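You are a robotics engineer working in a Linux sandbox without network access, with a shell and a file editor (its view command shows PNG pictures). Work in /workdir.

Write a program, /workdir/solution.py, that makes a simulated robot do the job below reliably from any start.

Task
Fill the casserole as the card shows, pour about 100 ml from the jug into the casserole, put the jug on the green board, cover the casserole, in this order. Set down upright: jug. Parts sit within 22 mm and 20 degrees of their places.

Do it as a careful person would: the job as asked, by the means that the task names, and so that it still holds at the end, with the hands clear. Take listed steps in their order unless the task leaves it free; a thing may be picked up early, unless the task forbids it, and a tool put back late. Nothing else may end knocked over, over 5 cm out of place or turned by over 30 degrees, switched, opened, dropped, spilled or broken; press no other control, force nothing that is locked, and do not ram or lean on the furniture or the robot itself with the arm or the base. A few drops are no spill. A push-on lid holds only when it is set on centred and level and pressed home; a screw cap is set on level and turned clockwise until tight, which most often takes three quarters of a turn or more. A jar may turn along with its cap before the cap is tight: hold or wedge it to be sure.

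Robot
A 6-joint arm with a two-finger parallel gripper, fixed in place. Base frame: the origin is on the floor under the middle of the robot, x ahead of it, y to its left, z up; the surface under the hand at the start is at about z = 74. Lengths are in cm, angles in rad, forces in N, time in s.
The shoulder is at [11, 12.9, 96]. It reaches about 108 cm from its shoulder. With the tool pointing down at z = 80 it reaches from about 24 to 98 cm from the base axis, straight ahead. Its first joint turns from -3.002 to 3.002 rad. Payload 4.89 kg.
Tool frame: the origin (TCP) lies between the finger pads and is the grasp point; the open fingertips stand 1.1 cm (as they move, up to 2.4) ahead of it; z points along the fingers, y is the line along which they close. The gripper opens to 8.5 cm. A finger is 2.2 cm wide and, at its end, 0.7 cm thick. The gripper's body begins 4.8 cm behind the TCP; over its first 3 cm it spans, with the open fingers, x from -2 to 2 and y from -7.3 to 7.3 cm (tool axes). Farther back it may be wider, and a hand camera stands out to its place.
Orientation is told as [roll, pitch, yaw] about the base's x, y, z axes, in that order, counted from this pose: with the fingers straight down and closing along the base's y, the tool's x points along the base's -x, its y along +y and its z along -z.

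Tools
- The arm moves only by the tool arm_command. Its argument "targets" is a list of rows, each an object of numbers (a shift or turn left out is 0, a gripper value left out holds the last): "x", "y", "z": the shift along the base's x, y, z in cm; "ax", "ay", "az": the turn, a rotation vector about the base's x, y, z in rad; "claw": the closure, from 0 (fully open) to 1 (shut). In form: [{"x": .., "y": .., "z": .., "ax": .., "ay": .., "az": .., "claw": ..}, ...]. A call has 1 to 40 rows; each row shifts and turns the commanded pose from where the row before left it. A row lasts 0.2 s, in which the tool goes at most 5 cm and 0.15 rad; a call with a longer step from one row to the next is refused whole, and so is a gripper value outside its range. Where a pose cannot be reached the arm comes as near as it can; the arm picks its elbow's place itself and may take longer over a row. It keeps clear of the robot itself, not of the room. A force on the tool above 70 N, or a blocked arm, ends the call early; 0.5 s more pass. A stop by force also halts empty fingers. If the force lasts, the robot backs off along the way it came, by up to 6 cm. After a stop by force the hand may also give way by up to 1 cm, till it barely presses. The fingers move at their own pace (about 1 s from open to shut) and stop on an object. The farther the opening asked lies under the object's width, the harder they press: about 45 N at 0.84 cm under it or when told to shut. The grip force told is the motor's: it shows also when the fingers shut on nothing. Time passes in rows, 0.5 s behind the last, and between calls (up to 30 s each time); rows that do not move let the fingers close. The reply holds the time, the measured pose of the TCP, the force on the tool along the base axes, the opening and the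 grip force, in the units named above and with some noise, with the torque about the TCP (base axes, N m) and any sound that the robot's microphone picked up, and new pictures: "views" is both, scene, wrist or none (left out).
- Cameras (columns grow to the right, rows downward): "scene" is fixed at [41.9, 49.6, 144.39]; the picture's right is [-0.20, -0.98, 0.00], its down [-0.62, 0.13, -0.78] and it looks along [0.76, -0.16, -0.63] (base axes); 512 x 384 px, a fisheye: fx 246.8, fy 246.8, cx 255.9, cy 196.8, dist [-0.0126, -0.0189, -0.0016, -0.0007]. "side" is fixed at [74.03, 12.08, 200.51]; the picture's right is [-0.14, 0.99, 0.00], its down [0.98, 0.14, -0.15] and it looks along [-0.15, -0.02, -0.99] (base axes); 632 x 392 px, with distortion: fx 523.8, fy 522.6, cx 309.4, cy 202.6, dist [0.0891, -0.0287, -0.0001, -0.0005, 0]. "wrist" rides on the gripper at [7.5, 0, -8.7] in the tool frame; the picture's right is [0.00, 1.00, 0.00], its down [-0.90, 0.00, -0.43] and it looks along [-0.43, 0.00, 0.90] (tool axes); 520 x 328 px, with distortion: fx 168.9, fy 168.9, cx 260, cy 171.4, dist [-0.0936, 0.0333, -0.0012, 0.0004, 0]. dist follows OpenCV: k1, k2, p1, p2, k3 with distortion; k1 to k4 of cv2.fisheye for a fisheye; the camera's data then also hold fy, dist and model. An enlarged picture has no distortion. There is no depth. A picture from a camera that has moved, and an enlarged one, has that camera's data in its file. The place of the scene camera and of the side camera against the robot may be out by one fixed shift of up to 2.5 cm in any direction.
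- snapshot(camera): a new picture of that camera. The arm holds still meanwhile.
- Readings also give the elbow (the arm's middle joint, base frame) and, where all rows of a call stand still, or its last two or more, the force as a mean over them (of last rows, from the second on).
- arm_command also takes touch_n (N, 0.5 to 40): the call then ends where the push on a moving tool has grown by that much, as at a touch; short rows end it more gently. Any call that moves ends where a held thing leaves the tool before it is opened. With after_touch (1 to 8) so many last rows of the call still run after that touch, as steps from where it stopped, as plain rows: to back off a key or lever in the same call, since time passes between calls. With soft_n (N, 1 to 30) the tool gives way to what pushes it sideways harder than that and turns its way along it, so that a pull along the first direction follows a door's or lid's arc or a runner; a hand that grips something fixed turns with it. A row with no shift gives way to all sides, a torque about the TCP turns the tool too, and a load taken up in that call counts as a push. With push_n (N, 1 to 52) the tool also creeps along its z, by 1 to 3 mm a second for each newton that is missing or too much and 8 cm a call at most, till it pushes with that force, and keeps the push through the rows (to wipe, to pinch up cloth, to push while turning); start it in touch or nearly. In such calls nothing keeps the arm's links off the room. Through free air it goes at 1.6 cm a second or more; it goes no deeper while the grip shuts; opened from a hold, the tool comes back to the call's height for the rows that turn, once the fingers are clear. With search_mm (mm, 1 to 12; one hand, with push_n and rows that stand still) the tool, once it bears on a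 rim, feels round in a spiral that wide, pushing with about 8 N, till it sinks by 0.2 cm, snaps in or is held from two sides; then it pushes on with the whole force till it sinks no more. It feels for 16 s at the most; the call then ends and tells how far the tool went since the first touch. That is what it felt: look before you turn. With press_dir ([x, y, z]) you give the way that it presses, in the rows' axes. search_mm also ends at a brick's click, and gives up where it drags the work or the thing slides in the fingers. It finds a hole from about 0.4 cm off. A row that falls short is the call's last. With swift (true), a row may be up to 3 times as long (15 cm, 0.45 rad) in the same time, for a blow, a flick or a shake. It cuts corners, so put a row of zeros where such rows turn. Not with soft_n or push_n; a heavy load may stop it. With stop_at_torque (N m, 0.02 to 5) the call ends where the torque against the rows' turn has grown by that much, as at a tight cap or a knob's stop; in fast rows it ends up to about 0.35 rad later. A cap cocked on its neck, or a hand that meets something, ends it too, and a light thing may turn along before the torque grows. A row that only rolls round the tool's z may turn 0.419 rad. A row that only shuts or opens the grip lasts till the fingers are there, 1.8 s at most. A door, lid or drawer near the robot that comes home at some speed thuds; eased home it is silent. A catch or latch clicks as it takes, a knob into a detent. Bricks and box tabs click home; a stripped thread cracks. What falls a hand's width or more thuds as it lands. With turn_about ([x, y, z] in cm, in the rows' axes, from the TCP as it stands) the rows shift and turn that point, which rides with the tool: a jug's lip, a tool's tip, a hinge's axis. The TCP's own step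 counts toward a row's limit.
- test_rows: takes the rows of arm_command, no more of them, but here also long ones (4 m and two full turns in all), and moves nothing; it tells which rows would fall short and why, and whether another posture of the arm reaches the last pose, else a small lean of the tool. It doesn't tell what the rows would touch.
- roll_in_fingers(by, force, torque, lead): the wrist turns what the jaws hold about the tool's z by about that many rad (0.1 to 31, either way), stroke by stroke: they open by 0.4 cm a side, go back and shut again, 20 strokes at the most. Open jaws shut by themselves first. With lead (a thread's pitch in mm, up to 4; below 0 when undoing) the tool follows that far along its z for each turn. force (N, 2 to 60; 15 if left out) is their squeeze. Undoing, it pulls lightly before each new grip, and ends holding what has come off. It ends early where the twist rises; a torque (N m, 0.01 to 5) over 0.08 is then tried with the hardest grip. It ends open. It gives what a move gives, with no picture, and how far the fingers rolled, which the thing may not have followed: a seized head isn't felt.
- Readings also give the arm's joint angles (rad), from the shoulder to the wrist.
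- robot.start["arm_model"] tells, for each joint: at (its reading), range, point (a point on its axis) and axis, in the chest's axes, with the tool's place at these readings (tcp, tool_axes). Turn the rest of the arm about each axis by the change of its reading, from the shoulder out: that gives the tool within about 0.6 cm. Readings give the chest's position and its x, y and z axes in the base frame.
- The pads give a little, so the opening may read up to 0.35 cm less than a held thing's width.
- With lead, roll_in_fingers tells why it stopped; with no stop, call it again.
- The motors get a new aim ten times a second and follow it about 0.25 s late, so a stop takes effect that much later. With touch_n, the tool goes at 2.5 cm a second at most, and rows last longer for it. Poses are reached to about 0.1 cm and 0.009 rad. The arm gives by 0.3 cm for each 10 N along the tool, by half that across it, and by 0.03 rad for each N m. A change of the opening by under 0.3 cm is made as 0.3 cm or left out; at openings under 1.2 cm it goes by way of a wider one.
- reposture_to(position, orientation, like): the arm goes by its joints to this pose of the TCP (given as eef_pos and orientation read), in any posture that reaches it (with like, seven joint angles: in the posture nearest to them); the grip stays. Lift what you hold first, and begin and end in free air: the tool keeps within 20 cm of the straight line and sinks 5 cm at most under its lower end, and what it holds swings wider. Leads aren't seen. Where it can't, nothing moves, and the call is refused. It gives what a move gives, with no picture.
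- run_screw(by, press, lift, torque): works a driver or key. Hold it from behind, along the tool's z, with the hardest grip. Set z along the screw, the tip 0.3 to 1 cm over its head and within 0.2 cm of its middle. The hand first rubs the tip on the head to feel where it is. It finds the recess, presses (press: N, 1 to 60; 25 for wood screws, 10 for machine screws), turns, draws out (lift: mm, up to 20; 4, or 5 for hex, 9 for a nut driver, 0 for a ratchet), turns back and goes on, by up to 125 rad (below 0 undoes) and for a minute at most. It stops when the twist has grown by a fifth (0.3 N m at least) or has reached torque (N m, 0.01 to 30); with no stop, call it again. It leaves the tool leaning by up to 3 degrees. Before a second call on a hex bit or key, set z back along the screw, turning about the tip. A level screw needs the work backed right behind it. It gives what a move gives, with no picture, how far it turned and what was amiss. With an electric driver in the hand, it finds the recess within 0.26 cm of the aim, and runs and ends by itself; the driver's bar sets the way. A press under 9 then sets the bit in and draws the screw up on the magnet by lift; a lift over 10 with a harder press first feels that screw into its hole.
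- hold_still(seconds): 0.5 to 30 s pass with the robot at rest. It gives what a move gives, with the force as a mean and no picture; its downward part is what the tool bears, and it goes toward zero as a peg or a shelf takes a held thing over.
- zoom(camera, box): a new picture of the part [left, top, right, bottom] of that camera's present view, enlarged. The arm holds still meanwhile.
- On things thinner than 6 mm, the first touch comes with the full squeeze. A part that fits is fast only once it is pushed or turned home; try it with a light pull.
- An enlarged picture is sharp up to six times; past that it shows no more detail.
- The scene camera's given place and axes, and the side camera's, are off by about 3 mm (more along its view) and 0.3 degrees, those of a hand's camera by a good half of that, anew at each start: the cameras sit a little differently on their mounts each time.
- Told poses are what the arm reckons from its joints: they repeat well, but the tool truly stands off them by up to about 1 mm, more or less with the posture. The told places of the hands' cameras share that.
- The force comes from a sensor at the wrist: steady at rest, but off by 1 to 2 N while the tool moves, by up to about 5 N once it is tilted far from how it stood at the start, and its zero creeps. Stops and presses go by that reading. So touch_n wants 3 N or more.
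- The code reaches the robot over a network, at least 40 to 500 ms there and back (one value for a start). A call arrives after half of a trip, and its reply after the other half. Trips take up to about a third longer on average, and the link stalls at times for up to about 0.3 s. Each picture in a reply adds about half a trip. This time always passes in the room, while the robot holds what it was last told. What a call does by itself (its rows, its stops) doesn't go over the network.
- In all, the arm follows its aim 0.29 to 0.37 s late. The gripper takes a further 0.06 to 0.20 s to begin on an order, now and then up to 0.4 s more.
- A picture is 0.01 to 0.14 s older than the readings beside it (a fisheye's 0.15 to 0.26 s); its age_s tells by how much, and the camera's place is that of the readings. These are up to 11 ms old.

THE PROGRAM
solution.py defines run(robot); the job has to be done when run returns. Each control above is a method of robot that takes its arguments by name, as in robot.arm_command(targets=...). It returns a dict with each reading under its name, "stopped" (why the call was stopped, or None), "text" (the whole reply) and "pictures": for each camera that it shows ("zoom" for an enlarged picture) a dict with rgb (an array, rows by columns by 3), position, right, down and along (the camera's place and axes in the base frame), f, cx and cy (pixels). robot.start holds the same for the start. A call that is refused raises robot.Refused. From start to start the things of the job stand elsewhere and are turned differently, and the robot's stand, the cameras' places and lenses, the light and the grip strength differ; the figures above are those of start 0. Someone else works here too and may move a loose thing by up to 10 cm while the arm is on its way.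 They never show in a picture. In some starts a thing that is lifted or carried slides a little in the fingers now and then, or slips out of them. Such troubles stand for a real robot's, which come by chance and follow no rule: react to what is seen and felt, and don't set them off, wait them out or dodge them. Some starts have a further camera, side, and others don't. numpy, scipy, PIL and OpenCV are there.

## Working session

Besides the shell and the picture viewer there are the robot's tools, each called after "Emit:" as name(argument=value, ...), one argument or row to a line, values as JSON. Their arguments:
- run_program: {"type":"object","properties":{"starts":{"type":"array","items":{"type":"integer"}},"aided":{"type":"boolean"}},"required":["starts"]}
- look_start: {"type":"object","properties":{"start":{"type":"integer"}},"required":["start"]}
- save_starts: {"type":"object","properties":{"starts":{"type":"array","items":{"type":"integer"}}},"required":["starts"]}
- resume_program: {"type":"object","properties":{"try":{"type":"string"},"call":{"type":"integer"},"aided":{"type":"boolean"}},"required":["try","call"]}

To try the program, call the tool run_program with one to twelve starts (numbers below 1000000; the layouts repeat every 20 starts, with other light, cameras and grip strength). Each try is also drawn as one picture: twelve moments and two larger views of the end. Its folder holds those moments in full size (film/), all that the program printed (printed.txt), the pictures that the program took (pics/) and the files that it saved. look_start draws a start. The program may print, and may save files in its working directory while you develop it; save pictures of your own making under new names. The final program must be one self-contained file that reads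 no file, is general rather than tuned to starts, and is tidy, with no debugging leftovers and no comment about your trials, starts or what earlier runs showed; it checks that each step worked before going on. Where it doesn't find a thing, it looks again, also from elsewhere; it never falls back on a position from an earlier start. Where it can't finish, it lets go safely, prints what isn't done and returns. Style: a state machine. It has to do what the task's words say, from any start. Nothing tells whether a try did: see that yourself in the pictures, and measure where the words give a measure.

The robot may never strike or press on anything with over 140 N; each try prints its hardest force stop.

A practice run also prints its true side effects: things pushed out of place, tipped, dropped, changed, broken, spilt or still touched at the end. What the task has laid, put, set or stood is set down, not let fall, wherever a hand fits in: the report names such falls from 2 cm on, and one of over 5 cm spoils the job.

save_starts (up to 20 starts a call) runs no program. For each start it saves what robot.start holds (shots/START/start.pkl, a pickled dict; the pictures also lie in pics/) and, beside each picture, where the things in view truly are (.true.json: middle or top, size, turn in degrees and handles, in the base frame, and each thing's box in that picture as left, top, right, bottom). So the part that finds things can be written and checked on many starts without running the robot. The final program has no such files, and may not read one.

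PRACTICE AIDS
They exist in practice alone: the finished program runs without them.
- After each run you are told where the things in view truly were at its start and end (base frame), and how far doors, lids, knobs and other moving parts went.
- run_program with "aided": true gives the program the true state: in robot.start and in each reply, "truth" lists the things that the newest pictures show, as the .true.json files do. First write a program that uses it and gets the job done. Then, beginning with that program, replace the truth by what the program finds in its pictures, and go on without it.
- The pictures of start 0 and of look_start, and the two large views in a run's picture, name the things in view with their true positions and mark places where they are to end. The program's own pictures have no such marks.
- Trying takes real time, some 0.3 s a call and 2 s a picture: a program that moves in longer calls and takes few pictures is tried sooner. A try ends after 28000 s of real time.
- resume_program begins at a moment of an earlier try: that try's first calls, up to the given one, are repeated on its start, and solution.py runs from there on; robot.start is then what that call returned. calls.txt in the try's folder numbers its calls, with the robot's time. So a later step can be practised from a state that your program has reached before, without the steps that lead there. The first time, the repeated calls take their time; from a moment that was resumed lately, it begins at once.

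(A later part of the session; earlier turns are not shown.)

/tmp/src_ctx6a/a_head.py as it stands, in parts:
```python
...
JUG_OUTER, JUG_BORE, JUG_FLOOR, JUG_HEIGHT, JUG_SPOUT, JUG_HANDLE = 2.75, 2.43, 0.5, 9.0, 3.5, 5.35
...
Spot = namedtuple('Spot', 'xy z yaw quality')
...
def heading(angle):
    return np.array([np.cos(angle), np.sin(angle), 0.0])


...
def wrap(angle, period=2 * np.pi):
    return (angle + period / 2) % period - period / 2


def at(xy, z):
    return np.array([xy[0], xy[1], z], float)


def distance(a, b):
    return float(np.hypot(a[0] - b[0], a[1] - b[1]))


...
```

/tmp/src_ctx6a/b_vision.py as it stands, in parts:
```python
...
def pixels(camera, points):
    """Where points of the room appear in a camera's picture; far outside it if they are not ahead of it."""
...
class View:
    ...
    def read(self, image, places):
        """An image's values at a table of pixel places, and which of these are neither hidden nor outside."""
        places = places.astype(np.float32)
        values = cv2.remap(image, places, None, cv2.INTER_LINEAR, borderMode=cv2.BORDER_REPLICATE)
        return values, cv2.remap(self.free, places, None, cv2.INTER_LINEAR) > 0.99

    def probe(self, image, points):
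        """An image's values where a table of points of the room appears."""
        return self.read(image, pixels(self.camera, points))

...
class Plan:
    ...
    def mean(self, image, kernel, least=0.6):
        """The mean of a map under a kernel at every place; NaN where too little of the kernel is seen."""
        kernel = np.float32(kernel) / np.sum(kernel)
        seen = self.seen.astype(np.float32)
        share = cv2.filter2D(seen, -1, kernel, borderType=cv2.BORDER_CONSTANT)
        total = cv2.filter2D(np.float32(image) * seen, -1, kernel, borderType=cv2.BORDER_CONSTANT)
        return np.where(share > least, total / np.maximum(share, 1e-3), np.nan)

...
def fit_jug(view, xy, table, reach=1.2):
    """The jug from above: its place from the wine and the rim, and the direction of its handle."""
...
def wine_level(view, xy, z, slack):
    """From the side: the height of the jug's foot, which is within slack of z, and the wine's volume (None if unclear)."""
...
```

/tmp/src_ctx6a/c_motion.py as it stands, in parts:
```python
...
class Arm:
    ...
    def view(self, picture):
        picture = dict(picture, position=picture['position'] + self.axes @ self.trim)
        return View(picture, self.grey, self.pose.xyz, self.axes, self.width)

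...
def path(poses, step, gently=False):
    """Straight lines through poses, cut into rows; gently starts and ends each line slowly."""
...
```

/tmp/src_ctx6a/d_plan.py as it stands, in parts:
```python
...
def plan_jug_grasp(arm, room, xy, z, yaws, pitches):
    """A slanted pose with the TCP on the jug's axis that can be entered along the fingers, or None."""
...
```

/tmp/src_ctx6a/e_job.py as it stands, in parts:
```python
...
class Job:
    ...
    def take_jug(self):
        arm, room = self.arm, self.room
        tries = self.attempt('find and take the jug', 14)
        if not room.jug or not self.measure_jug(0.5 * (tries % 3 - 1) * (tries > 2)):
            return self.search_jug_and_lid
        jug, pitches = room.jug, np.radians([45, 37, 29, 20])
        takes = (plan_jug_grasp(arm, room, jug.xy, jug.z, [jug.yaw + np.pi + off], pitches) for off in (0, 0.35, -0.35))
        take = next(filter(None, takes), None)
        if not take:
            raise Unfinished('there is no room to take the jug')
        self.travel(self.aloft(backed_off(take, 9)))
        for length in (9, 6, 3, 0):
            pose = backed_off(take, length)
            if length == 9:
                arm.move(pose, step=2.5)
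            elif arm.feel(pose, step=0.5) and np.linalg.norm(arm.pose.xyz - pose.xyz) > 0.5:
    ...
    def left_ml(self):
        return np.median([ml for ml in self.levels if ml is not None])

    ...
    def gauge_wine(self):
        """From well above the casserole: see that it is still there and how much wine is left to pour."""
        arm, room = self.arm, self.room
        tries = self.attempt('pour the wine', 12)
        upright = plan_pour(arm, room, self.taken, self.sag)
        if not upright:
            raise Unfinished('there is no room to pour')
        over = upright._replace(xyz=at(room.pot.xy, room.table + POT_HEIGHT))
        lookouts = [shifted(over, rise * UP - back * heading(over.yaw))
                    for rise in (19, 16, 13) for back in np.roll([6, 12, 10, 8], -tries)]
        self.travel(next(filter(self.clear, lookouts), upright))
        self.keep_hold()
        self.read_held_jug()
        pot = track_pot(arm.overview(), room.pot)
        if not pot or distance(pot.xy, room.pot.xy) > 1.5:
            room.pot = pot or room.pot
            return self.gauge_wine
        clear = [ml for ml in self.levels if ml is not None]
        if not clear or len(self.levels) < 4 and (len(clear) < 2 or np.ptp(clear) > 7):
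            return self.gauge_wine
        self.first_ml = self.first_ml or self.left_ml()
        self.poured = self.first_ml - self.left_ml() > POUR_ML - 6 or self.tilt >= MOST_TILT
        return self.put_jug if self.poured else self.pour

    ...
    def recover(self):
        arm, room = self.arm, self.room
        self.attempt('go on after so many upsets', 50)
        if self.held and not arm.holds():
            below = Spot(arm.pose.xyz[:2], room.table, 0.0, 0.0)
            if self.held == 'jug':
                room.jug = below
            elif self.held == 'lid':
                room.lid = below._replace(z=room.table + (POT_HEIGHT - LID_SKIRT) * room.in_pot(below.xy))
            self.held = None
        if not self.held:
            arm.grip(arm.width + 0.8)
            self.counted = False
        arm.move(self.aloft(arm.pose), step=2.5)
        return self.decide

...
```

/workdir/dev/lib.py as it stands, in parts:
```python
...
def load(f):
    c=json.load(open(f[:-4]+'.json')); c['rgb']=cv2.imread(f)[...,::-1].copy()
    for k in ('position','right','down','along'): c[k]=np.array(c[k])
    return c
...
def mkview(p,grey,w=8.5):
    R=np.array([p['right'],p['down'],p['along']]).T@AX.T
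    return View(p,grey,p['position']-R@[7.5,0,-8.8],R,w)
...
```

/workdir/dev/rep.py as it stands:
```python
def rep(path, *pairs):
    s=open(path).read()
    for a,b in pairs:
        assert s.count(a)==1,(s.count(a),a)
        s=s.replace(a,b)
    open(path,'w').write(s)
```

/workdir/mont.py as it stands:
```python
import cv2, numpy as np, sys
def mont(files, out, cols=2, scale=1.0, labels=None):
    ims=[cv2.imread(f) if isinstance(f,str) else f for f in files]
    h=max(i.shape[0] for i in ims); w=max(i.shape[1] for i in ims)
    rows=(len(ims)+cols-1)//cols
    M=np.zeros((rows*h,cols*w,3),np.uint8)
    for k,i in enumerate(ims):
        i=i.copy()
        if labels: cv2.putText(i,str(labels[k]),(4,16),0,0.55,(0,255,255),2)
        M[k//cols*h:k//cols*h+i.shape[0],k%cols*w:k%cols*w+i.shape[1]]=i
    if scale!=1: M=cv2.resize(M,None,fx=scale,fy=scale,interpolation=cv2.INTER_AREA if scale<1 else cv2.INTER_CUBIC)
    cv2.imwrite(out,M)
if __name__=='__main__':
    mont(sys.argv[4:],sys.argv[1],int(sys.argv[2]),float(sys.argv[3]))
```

View /workdir/v/fill.png

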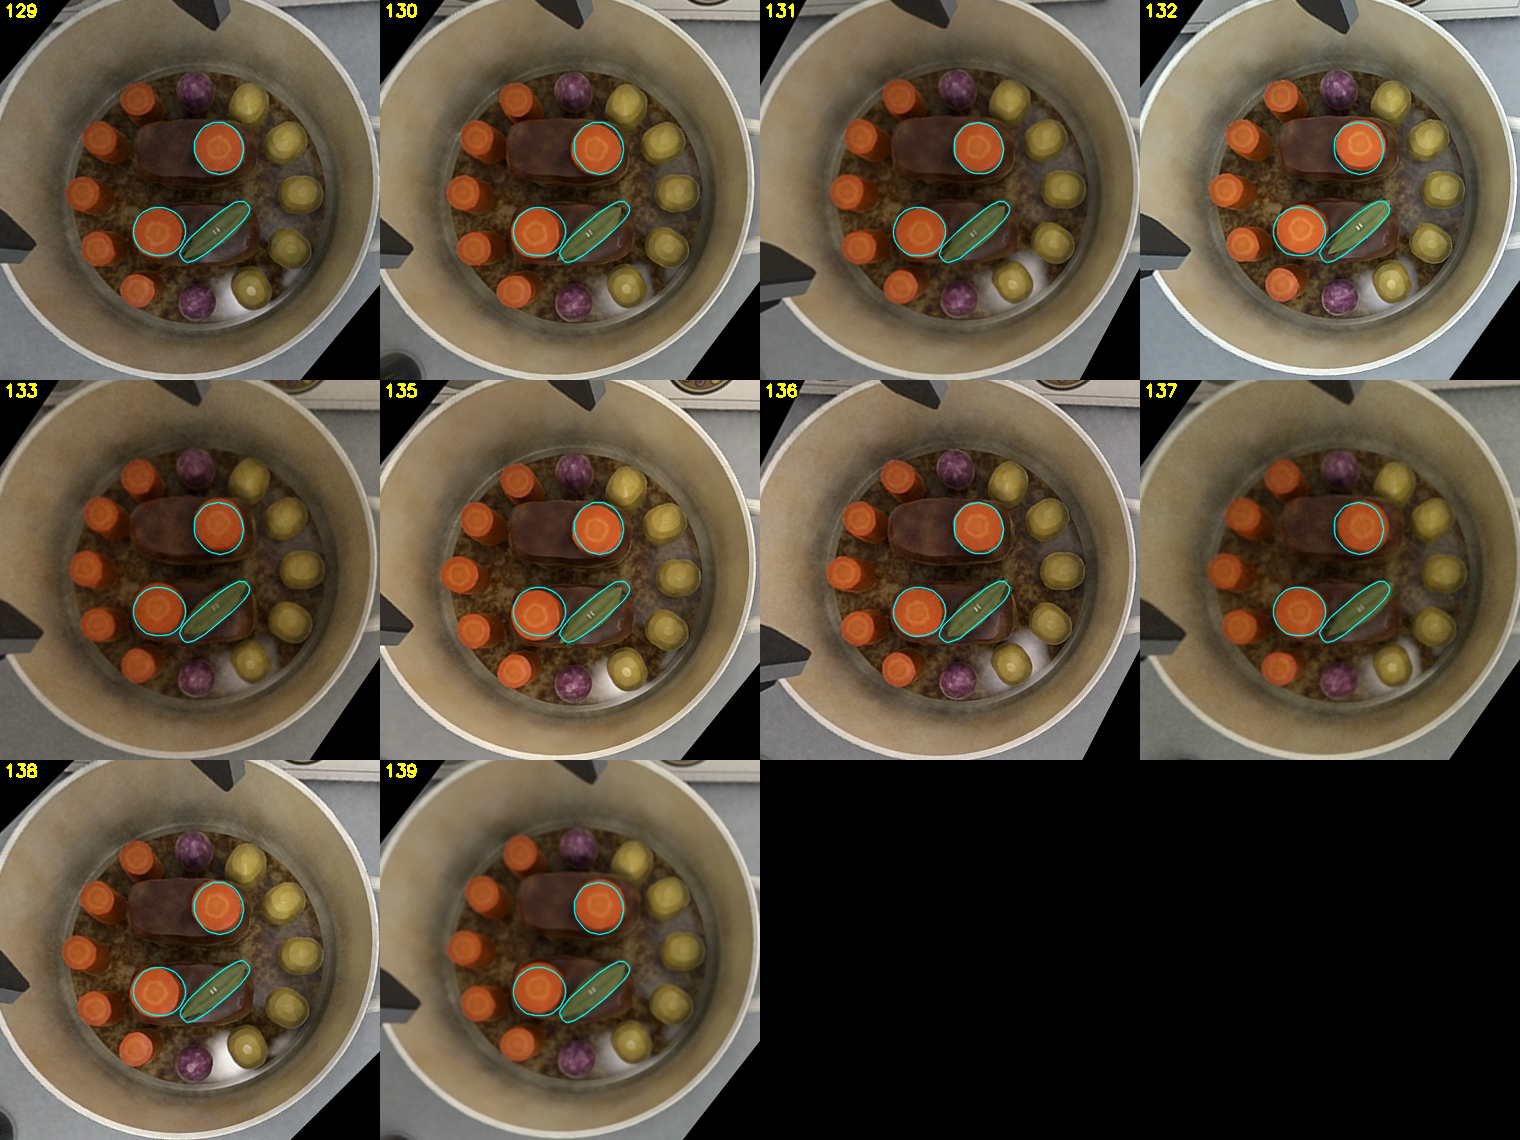

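View /workdir/v/a.png

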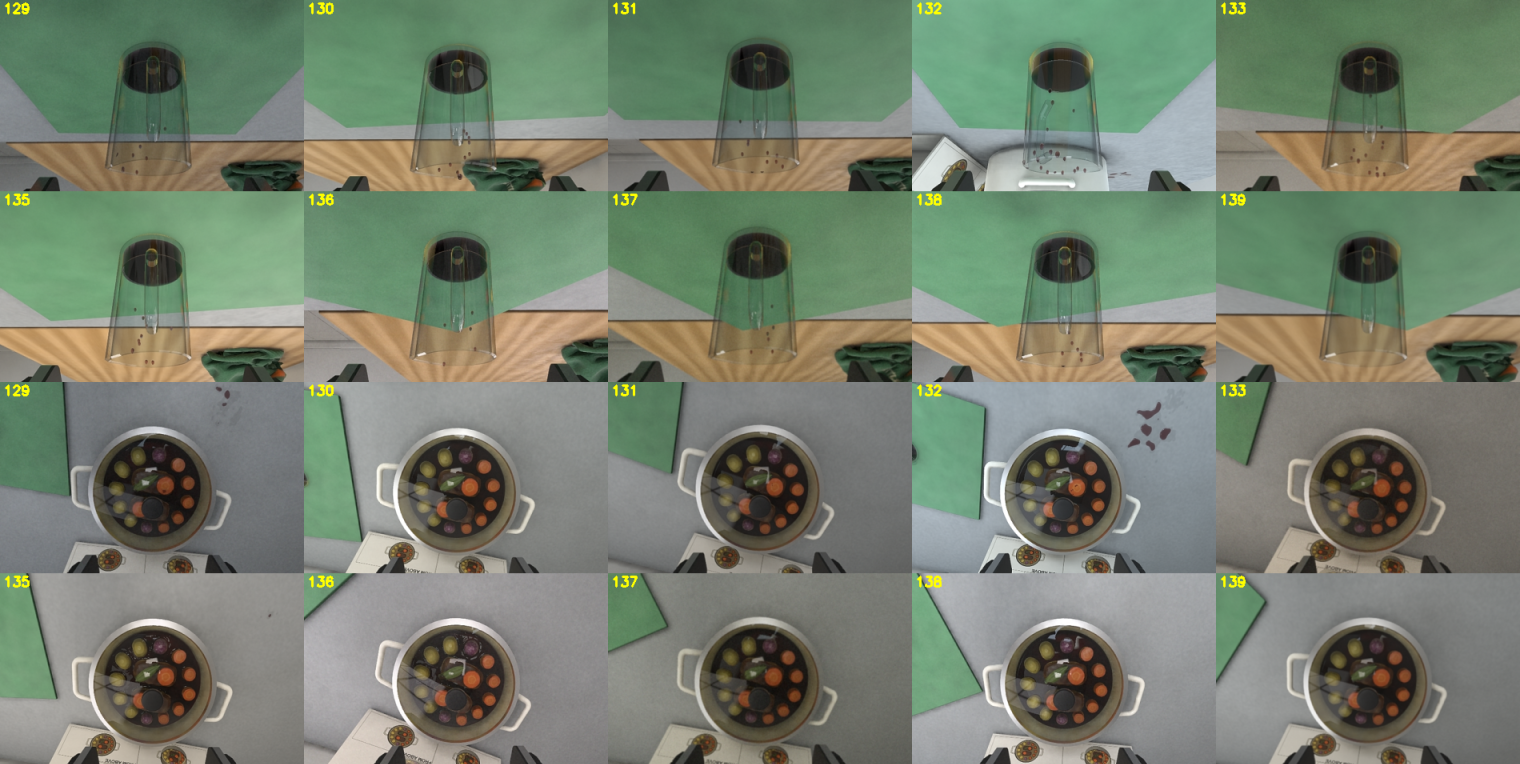

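```bash
cd /workdir && cat > /tmp/t.py <<'E'
exec(open('/workdir/dev/lib.py').read())
r='052_start132'
pics=sorted(glob.glob(f'runs/{r}/pics/*.png'))[-36:-6]
mont([cv2.resize(cv2.imread(p),(300,189),interpolation=cv2.INTER_AREA) for p in pics],'v/a.png',5,1,[p.split('/')[-1][:5] for p in pics])
E
python /tmp/t.py; tail -78 runs/052_start132/calls.txt | awk '{printf "%s:%s:%s ", $1,$2,substr($4,1,3)}'
```

```text
257:663.2:arm 258:665.2:arm 259:665.8:zoo 260:670.5:arm 261:671.0:zoo 262:676.3:arm 263:676.9:zoo 264:681.2:arm 265:681.7:sna 266:682.6:zoo 267:683.5:zoo 268:686.8:arm 269:687.3:zoo 270:693.0:arm 271:694.6:arm 272:695.2:zoo 273:698.0:arm 274:698.6:zoo 275:701.2:arm 276:701.7:zoo 277:704.6:arm 278:705.1:zoo 279:707.5:arm 280:710.1:arm 281:711.9:arm 282:713.5:arm 283:718.3:arm 284:718.8:zoo 285:724.0:arm 286:725.5:arm 287:726.0:zoo 288:728.7:arm 289:729.2:zoo 290:732.1:arm 291:732.6:zoo 292:735.3:arm 293:735.8:zoo 294:738.5:arm 295:741.5:arm 296:747.5:arm 297:748.1:zoo 298:748.9:sna 299:753.8:arm 300:763.0:arm 301:769.3:arm 302:774.9:arm 303:779.4:arm 304:779.9:zoo 305:780.7:sna 306:786.0:arm 307:786.5:sna 308:790.0:arm 309:790.6:zoo 310:793.8:arm 311:796.9:arm 312:799.1:arm 313:801.4:arm 314:801.9:zoo 315:807.2:arm 316:807.8:zoo 317:813.1:arm 318:813.6:zoo 319:816.0:arm 320:816.5:sna 321:819.8:arm 322:820.3:sna 323:823.1:arm 324:823.7:sna 325:826.3:arm 326:829.5:arm 327:835.7:arm 328:836.3:sna 329:839.4:arm 330:843.7:arm 331:846.1:arm 332:848.0:arm 333:850.5:arm 334:851.1:zoo 
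```

View /workdir/v/a.png

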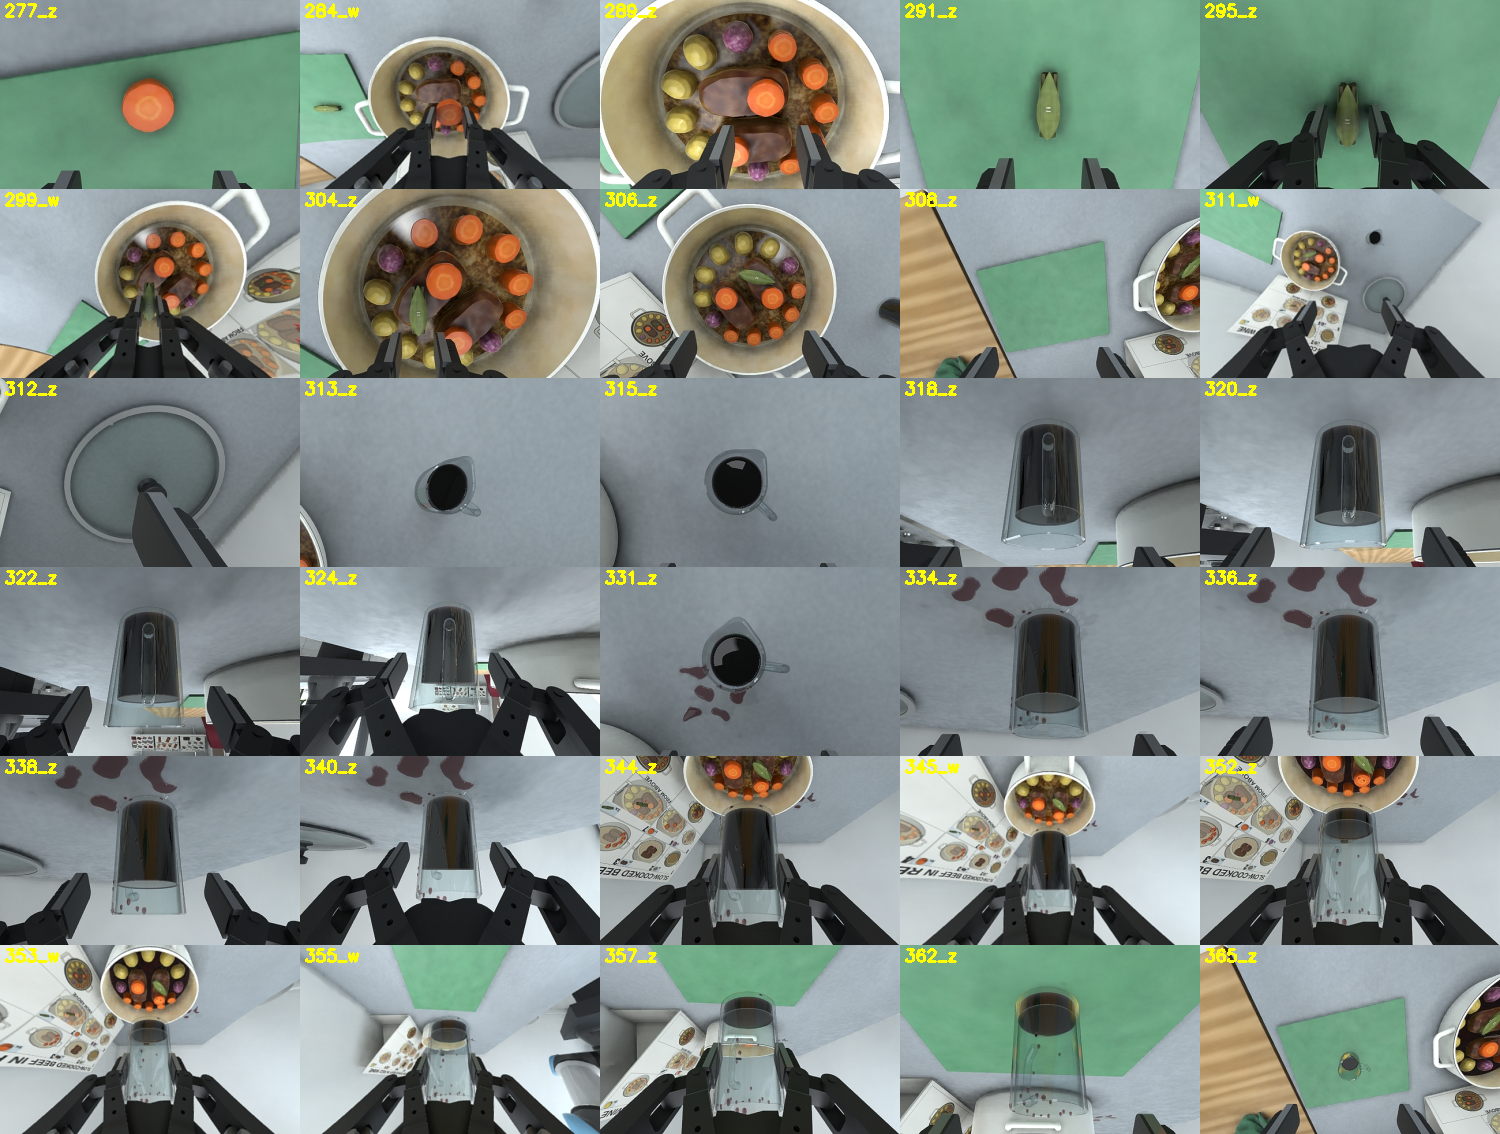

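```bash
cd /workdir && grep -n "^def spot_jug" src/b_vision.py; sed -n '/^def spot_jug/,$p' src/b_vision.py; sed -n '/^def plan_jug_grasp/,$p' src/d_plan.py; sed -n 1,110p src/b_vision.py
```

```text
461:def spot_jug(view, table, taken):
def spot_jug(view, table, taken):
    """Likely places of the jug: a small dark patch on the bare table, away from the (xy, radius) that are taken."""
    plan = Plan(view, view.eye, table + JUG_HEIGHT / 2, 70, 0.3)
    shade = np.clip(plan.colour[..., 2], -1.5, 0.1)
    around = plan.band(np.abs(plan.colour[..., 2]), 5.5, 8)
    score = -plan.band(shade, 0, JUG_BORE - 0.4) - 1.5 * around
    score[plan.band(np.hypot(plan.colour[..., 0], plan.colour[..., 1]), 0, 5) > 0.25] = np.nan
    for xy, radius in taken:
        score[plan.apart(xy) < radius] = np.nan
    return [xy for xy, _, _ in plan.peaks(score, 0.25, 8, 3)]


def fit_wine(view, xy, table, reach=1.5):
    """The place of the jug from the dark body of its wine, seen from any side."""
    def wine(p):
        return [np.vstack([circle(p, z, JUG_BORE) for z in (table + JUG_FLOOR, p[2])])]

    dark = np.clip(-view.colour[..., 2] / 1.2, 0, 1)
    best = Spot(xy, table, None, 0.0)
    for level in (2.0, 4.5, 7.0):
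        found, support = fit_outline(view, wine, [xy[0], xy[1], table + level], [reach, reach, 1.4], dark, strong=0.8)
        quality = support * min(2.5 * contrast(view, dark, wine(found)[0]), 1)
        if quality > best.quality:
            best = Spot(found[:2], table, None, quality)
    return best


def fit_jug(view, xy, table, reach=1.2):
    """The jug from above: its place from the wine and the rim, and the direction of its handle."""
    dark = np.clip(-view.colour[..., 2] / 1.2, 0, 1)
    fits = [fit_outline(view, lambda p: [circle(p, p[2], JUG_BORE)], [xy[0], xy[1], table + level], [reach, reach, 2.5],
                        dark, strong=0.8) for level in (6.5, 2.5)]
    found, quality = max(fits, key=itemgetter(1))
    yaws = np.radians(np.arange(360))

    def shade(spots, z):
        spots = np.asarray(spots)[None] * np.exp(1j * yaws)[:, None]
        points = np.dstack([spots.real, spots.imag, np.zeros(spots.shape)]) + at(found, table + z)
        return view.probe(view.colour[..., 2], points)[0]

    bar = np.linspace(3.5, JUG_HANDLE - 0.4, 16)
    within = np.mean([shade(bar + 1j * y, 7.5) for y in (-0.35, -0.3, 0.3, 0.35)], 0)
    beside = np.minimum(*[np.mean([shade(bar + 1j * side * y, 7.5) for y in (0.65, 0.8)], 0) for side in (1, -1)])
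    handle = np.clip(beside - within, -0.05, 0.3).mean(1)
    tip = np.linspace(-0.3, 0.3, 7)
    spout = np.clip(shade(1j * (JUG_SPOUT + 0.3) + tip, JUG_HEIGHT) - shade(1j * (JUG_SPOUT - 0.2) + tip, JUG_HEIGHT),
                    -0.05, 0.15).mean(1)
    score = gaussian_filter1d(handle + 0.5 * spout, 1.5, mode='wrap')
    clear = score.max() - np.max(np.roll(score, -score.argmax())[25:-25]) > 0.025
    return Spot(found[:2], table, yaws[score.argmax()], quality if clear else 0.0)


def wine_level(view, xy, z, slack):
    """From the side: the height of the jug's foot, which is within slack of z, and the wine's volume (None if unclear)."""
    heights = z + np.arange(-slack - 1, JUG_HEIGHT + 1, 0.04)
    sides = bearing(view.eye[:2] - xy) + np.radians([-44, -36, -28, -20, 20, 28, 36, 44])
    walls = []
    for angles in (sides, np.pi + 2 * sides.mean() - sides):
        ring_points = np.c_[np.cos(angles), np.sin(angles), np.zeros(len(angles))] * JUG_BORE
        shade, _ = view.probe(view.colour[..., 2], at(xy, 0) + ring_points[:, None] + heights[None, :, None] * UP)
        walls.append(shade)
    near, outline = walls[0], np.where(heights < view.eye[2], walls[1], walls[0])
    steps = [np.median(gaussian_filter1d(shade, 2.5, axis=1, order=1), 0) * 6 for shade in (near, outline)]
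    floor = np.where(np.abs(heights - z - JUG_FLOOR) < slack, steps[0], 0).argmin()
    darkest = np.median(near[:, floor + 5:floor + 12])
    lighter = np.median(near, 0) > darkest + 0.55
    beyond = np.cumsum(lighter & (heights > heights[floor] + 0.3)) * 0.04
    score = np.where(heights > heights[floor] + 0.1, np.minimum(steps[1], 0.8) + np.abs(steps[0]).clip(0, 0.4) - beyond, -9)
    if steps[0][floor] > -0.15 or score.max() < 0.3:
        return z, None
    return heights[floor] - JUG_FLOOR, np.pi * JUG_BORE ** 2 * (heights[score.argmax()] - heights[floor])
def plan_jug_grasp(arm, room, xy, z, yaws, pitches):
    """A slanted pose with the TCP on the jug's axis that can be entered along the fingers, or None."""
    options, outward = [], arm.azimuth(xy)
    for yaw, pitch in itertools.product(outward + wrap(np.array(yaws) - outward), pitches):
        pose = Pose(at(xy, z + JUG_GRIP), yaw, pitch)
        way = [pose, backed_off(pose, 4), backed_off(pose, 9), shifted(pose, 11 * UP)]
        if arm.reaches(*way):
            gap = min(room.gap(arm.balls(each, arm.opening), room.jug) for each in way)
            options.append((3 * max(2 - gap, 0) - pitch + 0.2 * abs(yaw - arm.pose.yaw), gap, pose))
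    _, gap, pose = min(options, key=itemgetter(0), default=(0, 0, None))
    return pose if gap > 0.3 else None


def pouring(room, upright, sag, tilt):
    """The pose with the jug tilted forward, its lip just over a free part of the casserole's floor.

    upright is the hand's pose with the jug upright, and sag how far the jug has slid down in the fingers.
    """
    lip = tool_axes(upright).T @ (JUG_OUTER * heading(upright.yaw) + (JUG_HEIGHT - JUG_GRIP - sag) * UP)
    pose = Pose(at(room.pot.xy, room.table + max(7.2 + JUG_HEIGHT * np.cos(tilt), POT_HEIGHT + 1)), upright.yaw,
                upright.pitch - tilt)
    return shifted(pose, 4.5 * heading(upright.yaw) - tool_axes(pose) @ lip)


def plan_pour(arm, room, upright, sag):
    """The hand's upright pose from which to pour, best along the gap between the joints; None if there is none."""
    options, outward = [], arm.azimuth(room.pot.xy)
    for off in np.radians(np.arange(0, 360, 10)):
        pose = upright._replace(yaw=outward + wrap(room.pot.yaw + off - outward))
        way = [pouring(room, pose, sag, tilt) for tilt in np.linspace(0, MOST_TILT, 7)]
        if arm.reaches(*way):
            gap = min(room.gap(arm.balls(each, arm.width), room.jug) for each in way)
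            options.append((3 * max(1.5 - gap, 0) + abs(wrap(off, np.pi)) + 0.15 * abs(pose.yaw - upright.yaw), way[0]))
    return min(options, key=itemgetter(0), default=(0, None))[1]


def knob_pose(lid, yaw, pitch):
    pose = Pose(at(lid.xy, lid.z + KNOB_UNDER + 0.6), yaw, pitch)
    return backed_off(pose, fingertip(2 * KNOB_RADIUS) - 1.1)

# ---------------------------------------------------------------- pictures

def pixels(camera, points):
    """Where points of the room appear in a camera's picture; far outside it if they are not ahead of it."""
    offset = np.asarray(points, float) - camera['position']
    depth = offset @ camera['along']
    ahead = np.maximum(depth, 1e-3)
    x, y = offset @ camera['right'] / ahead, offset @ camera['down'] / ahead
    if camera.get('dist') is not None:
        k1, k2, p1, p2, k3 = camera['dist']
        square = x * x + y * y
        bounded = np.minimum(square, 4.5)
        gain = 1 + k1 * bounded + k2 * bounded ** 2 + k3 * bounded ** 3
        x, y = (x * gain + 2 * p1 * x * y + p2 * (square + 2 * x * x),
                y * gain + 2 * p2 * x * y + p1 * (square + 2 * y * y))
    found = np.stack([camera['cx'] + camera['f'] * x, camera['cy'] + camera.get('fy', camera['f']) * y], -1)
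    return np.where(depth[..., None] > 1e-3, np.clip(found, -1e4, 1e4), -1e4)


def neutral_grey(rgb):
    """The commonest nearly neutral colour of a picture."""
    colours = cv2.GaussianBlur(rgb, (0, 0), 2)[::3, ::3].reshape(-1, 3) + 4.0
    colours = colours[colours.min(1) > 0.5 * np.median(colours)]
    tint = np.log(colours[:, [0, 2]] / colours[:, [1]])
    centre = np.zeros(2)
    for reach in (0.3, 0.2, 0.12, 0.08):
        near = np.linalg.norm(tint - centre, axis=1) < reach
        if near.any():
            centre, grey = np.median(tint[near], 0), np.median(colours[near], 0)
        elif reach == 0.3:
            return np.median(colours, 0)
    return grey


def table_grey(view, pot, otherwise):
    """The colour of the bare table on the robot's side of the casserole."""
    plan = Plan(view, pot.xy, pot.z, 26, 0.5)
    bare = plan.seen & (plan.apart(pot.xy) > 19) & (plan.apart((0, 0)) < np.hypot(*pot.xy) + 5)
    bare &= np.hypot(plan.colour[..., 0], plan.colour[..., 1]) < 0.15
    return np.median(plan.draw(view.camera['rgb'])[bare], 0) + 4.0 if bare.sum() > 100 else otherwise


class View:
    """A picture of the hand's camera, as red/green, blue/green and brightness against the table's grey (logs)."""

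    def __init__(self, picture, grey, position, axes, width):
        self.camera, self.likenesses = picture, {}
        self.eye = np.asarray(picture['position'], float)
        logs = np.log((cv2.GaussianBlur(picture['rgb'].astype(np.float32), (0, 0), 0.9) + 4) / np.float32(grey))
        self.colour = np.dstack([logs[..., 0] - logs[..., 1], logs[..., 2] - logs[..., 1], logs.mean(2)])
        self.free = np.ones(logs.shape[:2], np.float32)
        corners = np.array(list(itertools.product((-1.05, 1.05), repeat=3)))
        finger = np.vstack([ball[:3] + ball[3] * corners for ball in finger_balls(width) if ball[2] > -6.5])
        pad = finger[finger[:, 2] > fingertip(width) - 4]
        links = np.vstack([finger[finger[:, 2] < fingertip(width) - 3], [[2, 1, -6.3], [2, 7, -6.3]]])
        for part in (pad, pad * [1, -1, 1], links, links * [1, -1, 1], circle((0, 0), -6.3, 3.3)):
            outline = pixels(picture, part @ axes.T + position)
            cv2.fillConvexPoly(self.free, cv2.convexHull(np.round(outline).astype(np.int32)), 0)

    def read(self, image, places):
        """An image's values at a table of pixel places, and which of these are neither hidden nor outside."""
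        places = places.astype(np.float32)
        values = cv2.remap(image, places, None, cv2.INTER_LINEAR, borderMode=cv2.BORDER_REPLICATE)
        return values, cv2.remap(self.free, places, None, cv2.INTER_LINEAR) > 0.99

    def probe(self, image, points):
        """An image's values where a table of points of the room appears."""
        return self.read(image, pixels(self.camera, points))

    def likeness(self, colour):
        """How much each pixel has a colour."""
        if colour not in self.likenesses:
            red, blue, shade = cv2.split(cv2.GaussianBlur(self.colour, (0, 0), 0.8))
            off, chroma = wrap(np.degrees(np.arctan2(blue, red)) - colour.hue, 360), np.hypot(red, blue)
            vivid = chroma * np.exp(shade)
            margins = [chroma / colour.chroma * 3 - 2, (vivid - colour.vivid[0]) / 0.08, (colour.vivid[1] - vivid) / 0.08]
            self.likenesses[colour] = np.float32(np.exp(-(off / colour.spread) ** 4) * np.clip(np.min(margins, 0), 0, 1))
        return self.likenesses[colour]


class Plan:
    """A view redrawn as a map of a level plane."""

    def __init__(self, view, xy, z, half, step):
        self.view, self.step = view, step
        span = np.arange(-half, half + step / 2, step)
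        x, y = np.meshgrid(xy[0] + span, xy[1] + span)
        self.points = np.dstack([x, y, np.full_like(x, z)])
        self.places = pixels(view.camera, self.points)
        self.colour, self.seen = view.read(view.colour, self.places)

    def draw(self, image):
        return self.view.read(image, self.places)[0]

    def mean(self, image, kernel, least=0.6):
        """The mean of a map under a kernel at every place; NaN where too little of the kernel is seen."""
        kernel = np.float32(kernel) / np.sum(kernel)
        seen = self.seen.astype(np.float32)
        share = cv2.filter2D(seen, -1, kernel, borderType=cv2.BORDER_CONSTANT)
        total = cv2.filter2D(np.float32(image) * seen, -1, kernel, borderType=cv2.BORDER_CONSTANT)
        return np.where(share > least, total / np.maximum(share, 1e-3), np.nan)

    def band(self, image, inner, outer, least=0.6):
        count = int(outer / self.step) + 1
        radius = np.hypot(*np.mgrid[-count:count + 1, -count:count + 1]) * self.step
        return self.mean(image, (radius >= inner) & (radius <= outer), least)

    def apart(self, xy):
        return np.hypot(self.points[..., 0] - xy[0], self.points[..., 1] - xy[1])
```

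```bash
cd /workdir && cat > dev/jugset.py <<'E'
exec(open('/workdir/dev/lib.py').read())
S=[]
for r in sorted(glob.glob('runs/0[3-5]*_start*')):
    fs=sorted(glob.glob(r+'/pics/*_zoom.json'))
    for k,f in enumerate(fs[:-1]):
        j=json.load(open(f)); n=json.load(open(fs[k+1]))
        if abs(j['position'][2]-101.05)<0.5 and -0.98<j['along'][2]<-0.96 and n['position'][2]<92 and n['along'][2]>-0.6:
            S.append(f[:-5]+'.png')
print(len(S)); pickle.dump(S,open('/tmp/jugset.pkl','wb'))
from collections import Counter
print([k for k,v in Counter(s.split('/')[1] for s in S).items() if v>1])
E
python dev/jugset.py; cat runs/052_start132/pics/331_zoom.json
```

```text
59
['043_start80', '043_start87', '052_start129', '052_start132', '052_start135']
{"position": [70.61, -13.29, 100.93], "right": [0.6489, 0.7609, -0.0006], "down": [0.7381, -0.6293, 0.243], "along": [0.1846, -0.1581, -0.97], "f": 356.7, "cx": 261.3, "cy": 269.1, "age_s": 0.035}
```

```bash
cd /workdir && cat > dev/jugtest.py <<'E'
exec(open('/workdir/dev/lib.py').read())
S=pickle.load(open('/tmp/jugset.pkl','rb'))
def getview(f):
    c=load(f); v=mkview(c,np.median(c['rgb'].reshape(-1,3),0)+4.)
    h,w=c['rgb'].shape[:2]; d=c['along']+(w/2-c['cx'])/c['f']*c['right']+(h/2-c['cy'])/c['f']*c['down']
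    return v,(c['position']+d*(82-c['position'][2])/d[2])[:2]
if __name__=='__main__':
    ims,labels,res=[],[],{}
    for f in S:
        v,xy=getview(f); jug=fit_jug(v,fit_jug(v,xy,74.05,2.5).xy,74.05); res[f]=jug
        if f.split('/')[1] in ['043_start80', '043_start87', '052_start129', '052_start132', '052_start135']:
            im=v.camera['rgb'][...,::-1].copy()
            q=pixels(v.camera,np.array([at(jug.xy,81.5)+r*heading(jug.yaw) for r in (5.6,7)]))
            cv2.line(im,*[tuple(np.round(p).astype(int)) for p in q],(0,255,0),1)
            ims.append(im[20:-20,100:-100]); labels.append(f.split('/')[1][9:]+' q%.2f'%jug.quality)
    mont(ims,'v/a.png',5,1,labels)
    try: old=pickle.load(open('/tmp/jugres.pkl','rb'))
    except FileNotFoundError: pickle.dump({k:tuple(v) for k,v in res.items()},open('/tmp/jugres.pkl','wb')); old=res
    for f in S:
        o=Spot(*old[f]); n=res[f]
        if n.quality<0.6 or abs(wrap(n.yaw-o.yaw))>0.03 or distance(n.xy,o.xy)>.05: print(f,o,n)
E
python dev/jugtest.py
```

```text
runs/043_start87/pics/430_zoom.png Spot(xy=array([50.72, 35.88]), z=74.05, yaw=np.float64(3.961897402027128), quality=0.0) Spot(xy=array([50.72, 35.88]), z=74.05, yaw=np.float64(3.961897402027128), quality=0.0)
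```

View /workdir/v/a.png

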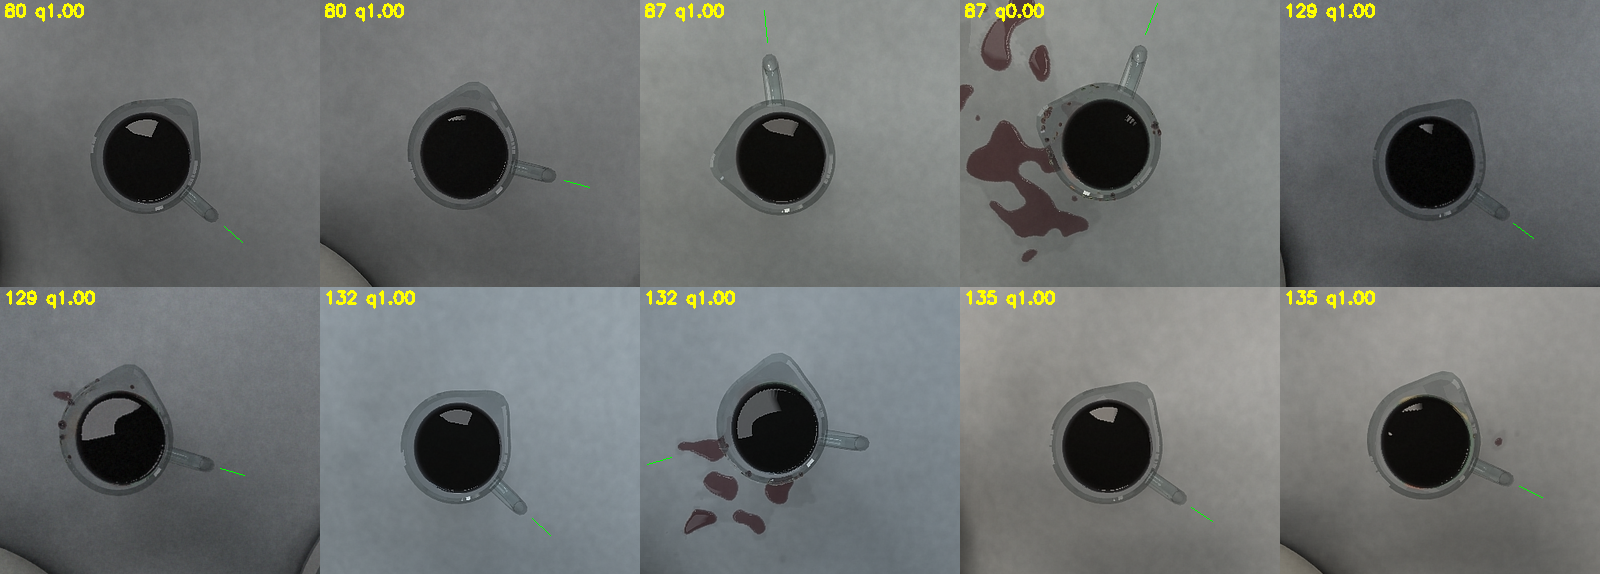

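```bash
cd /workdir && cat > /tmp/e.py <<'E'
import sys; sys.path.insert(0,'/workdir/dev')
from rep import rep
rep('src/b_vision.py',
("""    yaws = np.radians(np.arange(360))

    def shade(spots, z):
""","""    yaws = np.radians(np.arange(360))
    red = cv2.GaussianBlur(view.colour[..., 0], (0, 0), 1.5)
    splashed = cv2.dilate(np.uint8(red > np.median(red) + 0.1), np.ones((5, 5), np.uint8))
    glass = np.where(splashed, np.float32(np.nan), view.colour[..., 2])

    def shade(spots, z):
"""),
("        return view.probe(view.colour[..., 2], points)[0]\n\n    bar =","        return view.probe(glass, points)[0]\n\n    bar ="),
("    handle = np.clip(beside - within, -0.05, 0.3).mean(1)\n","    handle = np.clip(np.nan_to_num(beside - within), -0.05, 0.3).mean(1)\n"),
("""    spout = np.clip(shade(1j * (JUG_SPOUT + 0.3) + tip, JUG_HEIGHT) - shade(1j * (JUG_SPOUT - 0.2) + tip, JUG_HEIGHT),
                    -0.05, 0.15).mean(1)
""","""    beyond, lip = (shade(1j * (JUG_SPOUT + out) + tip, JUG_HEIGHT) for out in (0.3, -0.2))
    spout = np.clip(np.nan_to_num(beyond - lip), -0.05, 0.15).mean(1)
"""),
("""    beside = np.minimum(*[""","""    beside = np.fmin(*["""))
rep('src/e_job.py',
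("                room.jug = below\n","                room.jug, self.levels = below, []\n"),
("        self.first_ml = self.first_ml or self.left_ml()\n","        self.first_ml = self.first_ml if self.tilt else self.left_ml()\n"))
E
python /tmp/e.py && python dev/jugtest.py; cat > /tmp/t.py <<'E'
exec(open('/workdir/dev/jugtest.py').read().replace("__name__=='__main__'","False"))
for run in ('052_start129','052_start132','052_start135'):
    for f in [s for s in S if run in s]:
        v,xy=getview(f); jug=fit_jug(v,fit_jug(v,xy,74.05,2.5).xy,74.05)
        fs=sorted(glob.glob(f'runs/{run}/pics/*_zoom.png')); k=fs.index(f); out=[]
        for g in fs[k+1:k+5]:
            c=load(g); w=mkview(c,np.median(c['rgb'].reshape(-1,3),0)+4.)
            out.append(wine_level(w,jug.xy,74.05,0.5)[1])
        print(f,np.round(jug.xy,1),[o and round(o,1) for o in out])
E
python /tmp/t.py
```

```text
runs/052_start132/pics/331_zoom.png Spot(xy=array([ 68.89, -13.83]), z=74.05, yaw=np.float64(4.276056667386108), quality=1.0) Spot(xy=array([ 68.89, -13.83]), z=74.05, yaw=np.float64(0.6981317007977318), quality=1.0)
runs/052_start129/pics/296_zoom.png [ 60.6 -17.6] [np.float64(122.4), np.float64(122.4), np.float64(123.2), np.float64(122.4)]
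runs/052_start129/pics/312_zoom.png [ 58.7 -18.6] [np.float64(121.7), np.float64(122.4), np.float64(123.2), np.float64(121.7)]
runs/052_start132/pics/315_zoom.png [ 70.6 -13.6] [np.float64(118.0), np.float64(118.0), np.float64(118.7), np.float64(117.2)]
runs/052_start132/pics/331_zoom.png [ 68.9 -13.8] [np.float64(112.8), np.float64(112.8), np.float64(97.2), np.float64(109.1)]
runs/052_start135/pics/314_zoom.png [ 65.1 -13.9] [np.float64(121.0), np.float64(121.7), np.float64(121.0), np.float64(121.0)]
runs/052_start135/pics/330_zoom.png [ 64.3 -14.5] [np.float64(120.2), np.float64(120.2), np.float64(121.0), np.float64(120.2)]
```

View /workdir/v/a.png

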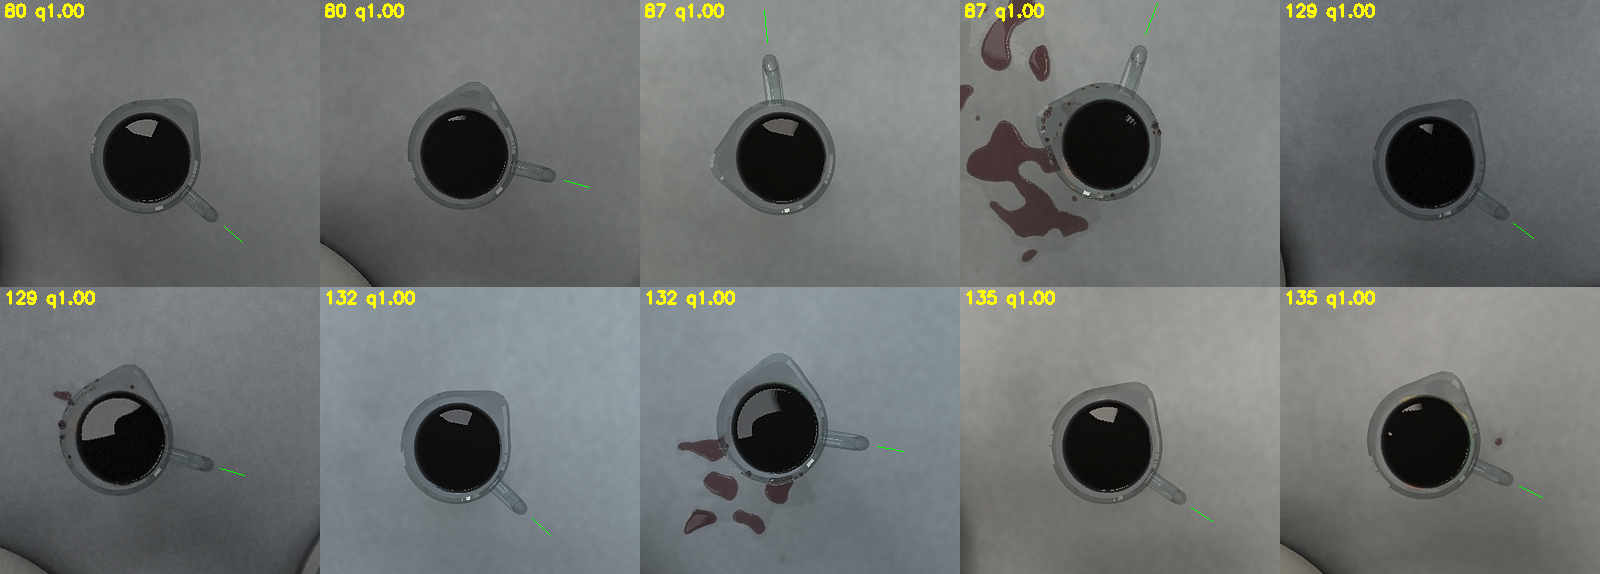

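```bash
cd /workdir && cat > /tmp/e.py <<'E'
import sys; sys.path.insert(0,'/workdir/dev')
from rep import rep
rep('src/b_vision.py',("red > np.median(red) + 0.1","red > max(np.median(red), 0) + 0.1"),
('"""The jug from above: its place from the wine and the rim, and the direction of its handle."""',
 '"""The jug from above: its place from the wine, and the direction of its handle, which no splash is taken for."""'))
rep('src/e_job.py',
("                room.jug, self.levels = below, []\n","                room.jug, self.levels = below, self.levels if self.poured else []\n"),
("""        takes = (plan_jug_grasp(arm, room, jug.xy, jug.z, [jug.yaw + np.pi + off], pitches) for off in (0, 0.35, -0.35))
""","""        yaws = [jug.yaw + side + off for side in (np.pi, 0) for off in (0, 0.35, -0.35)]
        takes = (plan_jug_grasp(arm, room, jug.xy, jug.z, [yaw], pitches) for yaw in yaws)
"""))
E
python /tmp/e.py && python dev/jugtest.py; sed -n '/^def fit_jug/,/^def wine_level/p' src/b_vision.py; ./mk.sh
```

```text
runs/052_start132/pics/331_zoom.png Spot(xy=array([ 68.89, -13.83]), z=74.05, yaw=np.float64(4.276056667386108), quality=1.0) Spot(xy=array([ 68.89, -13.83]), z=74.05, yaw=np.float64(0.6981317007977318), quality=1.0)
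def fit_jug(view, xy, table, reach=1.2):
    """The jug from above: its place from the wine, and the direction of its handle, which no splash is taken for."""
    dark = np.clip(-view.colour[..., 2] / 1.2, 0, 1)
    fits = [fit_outline(view, lambda p: [circle(p, p[2], JUG_BORE)], [xy[0], xy[1], table + level], [reach, reach, 2.5],
                        dark, strong=0.8) for level in (6.5, 2.5)]
    found, quality = max(fits, key=itemgetter(1))
    yaws = np.radians(np.arange(360))
    red = cv2.GaussianBlur(view.colour[..., 0], (0, 0), 1.5)
    splashed = cv2.dilate(np.uint8(red > max(np.median(red), 0) + 0.1), np.ones((5, 5), np.uint8))
    glass = np.where(splashed, np.float32(np.nan), view.colour[..., 2])

    def shade(spots, z):
        spots = np.asarray(spots)[None] * np.exp(1j * yaws)[:, None]
        points = np.dstack([spots.real, spots.imag, np.zeros(spots.shape)]) + at(found, table + z)
        return view.probe(glass, points)[0]

    bar = np.linspace(3.5, JUG_HANDLE - 0.4, 16)
    within = np.mean([shade(bar + 1j * y, 7.5) for y in (-0.35, -0.3, 0.3, 0.35)], 0)
    beside = np.fmin(*[np.mean([shade(bar + 1j * side * y, 7.5) for y in (0.65, 0.8)], 0) for side in (1, -1)])
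    handle = np.clip(np.nan_to_num(beside - within), -0.05, 0.3).mean(1)
    tip = np.linspace(-0.3, 0.3, 7)
    beyond, lip = (shade(1j * (JUG_SPOUT + out) + tip, JUG_HEIGHT) for out in (0.3, -0.2))
    spout = np.clip(np.nan_to_num(beyond - lip), -0.05, 0.15).mean(1)
    score = gaussian_filter1d(handle + 0.5 * spout, 1.5, mode='wrap')
    clear = score.max() - np.max(np.roll(score, -score.argmax())[25:-25]) > 0.025
    return Spot(found[:2], table, yaws[score.argmax()], quality if clear else 0.0)


def wine_level(view, xy, z, slack):
2022 solution.py
```

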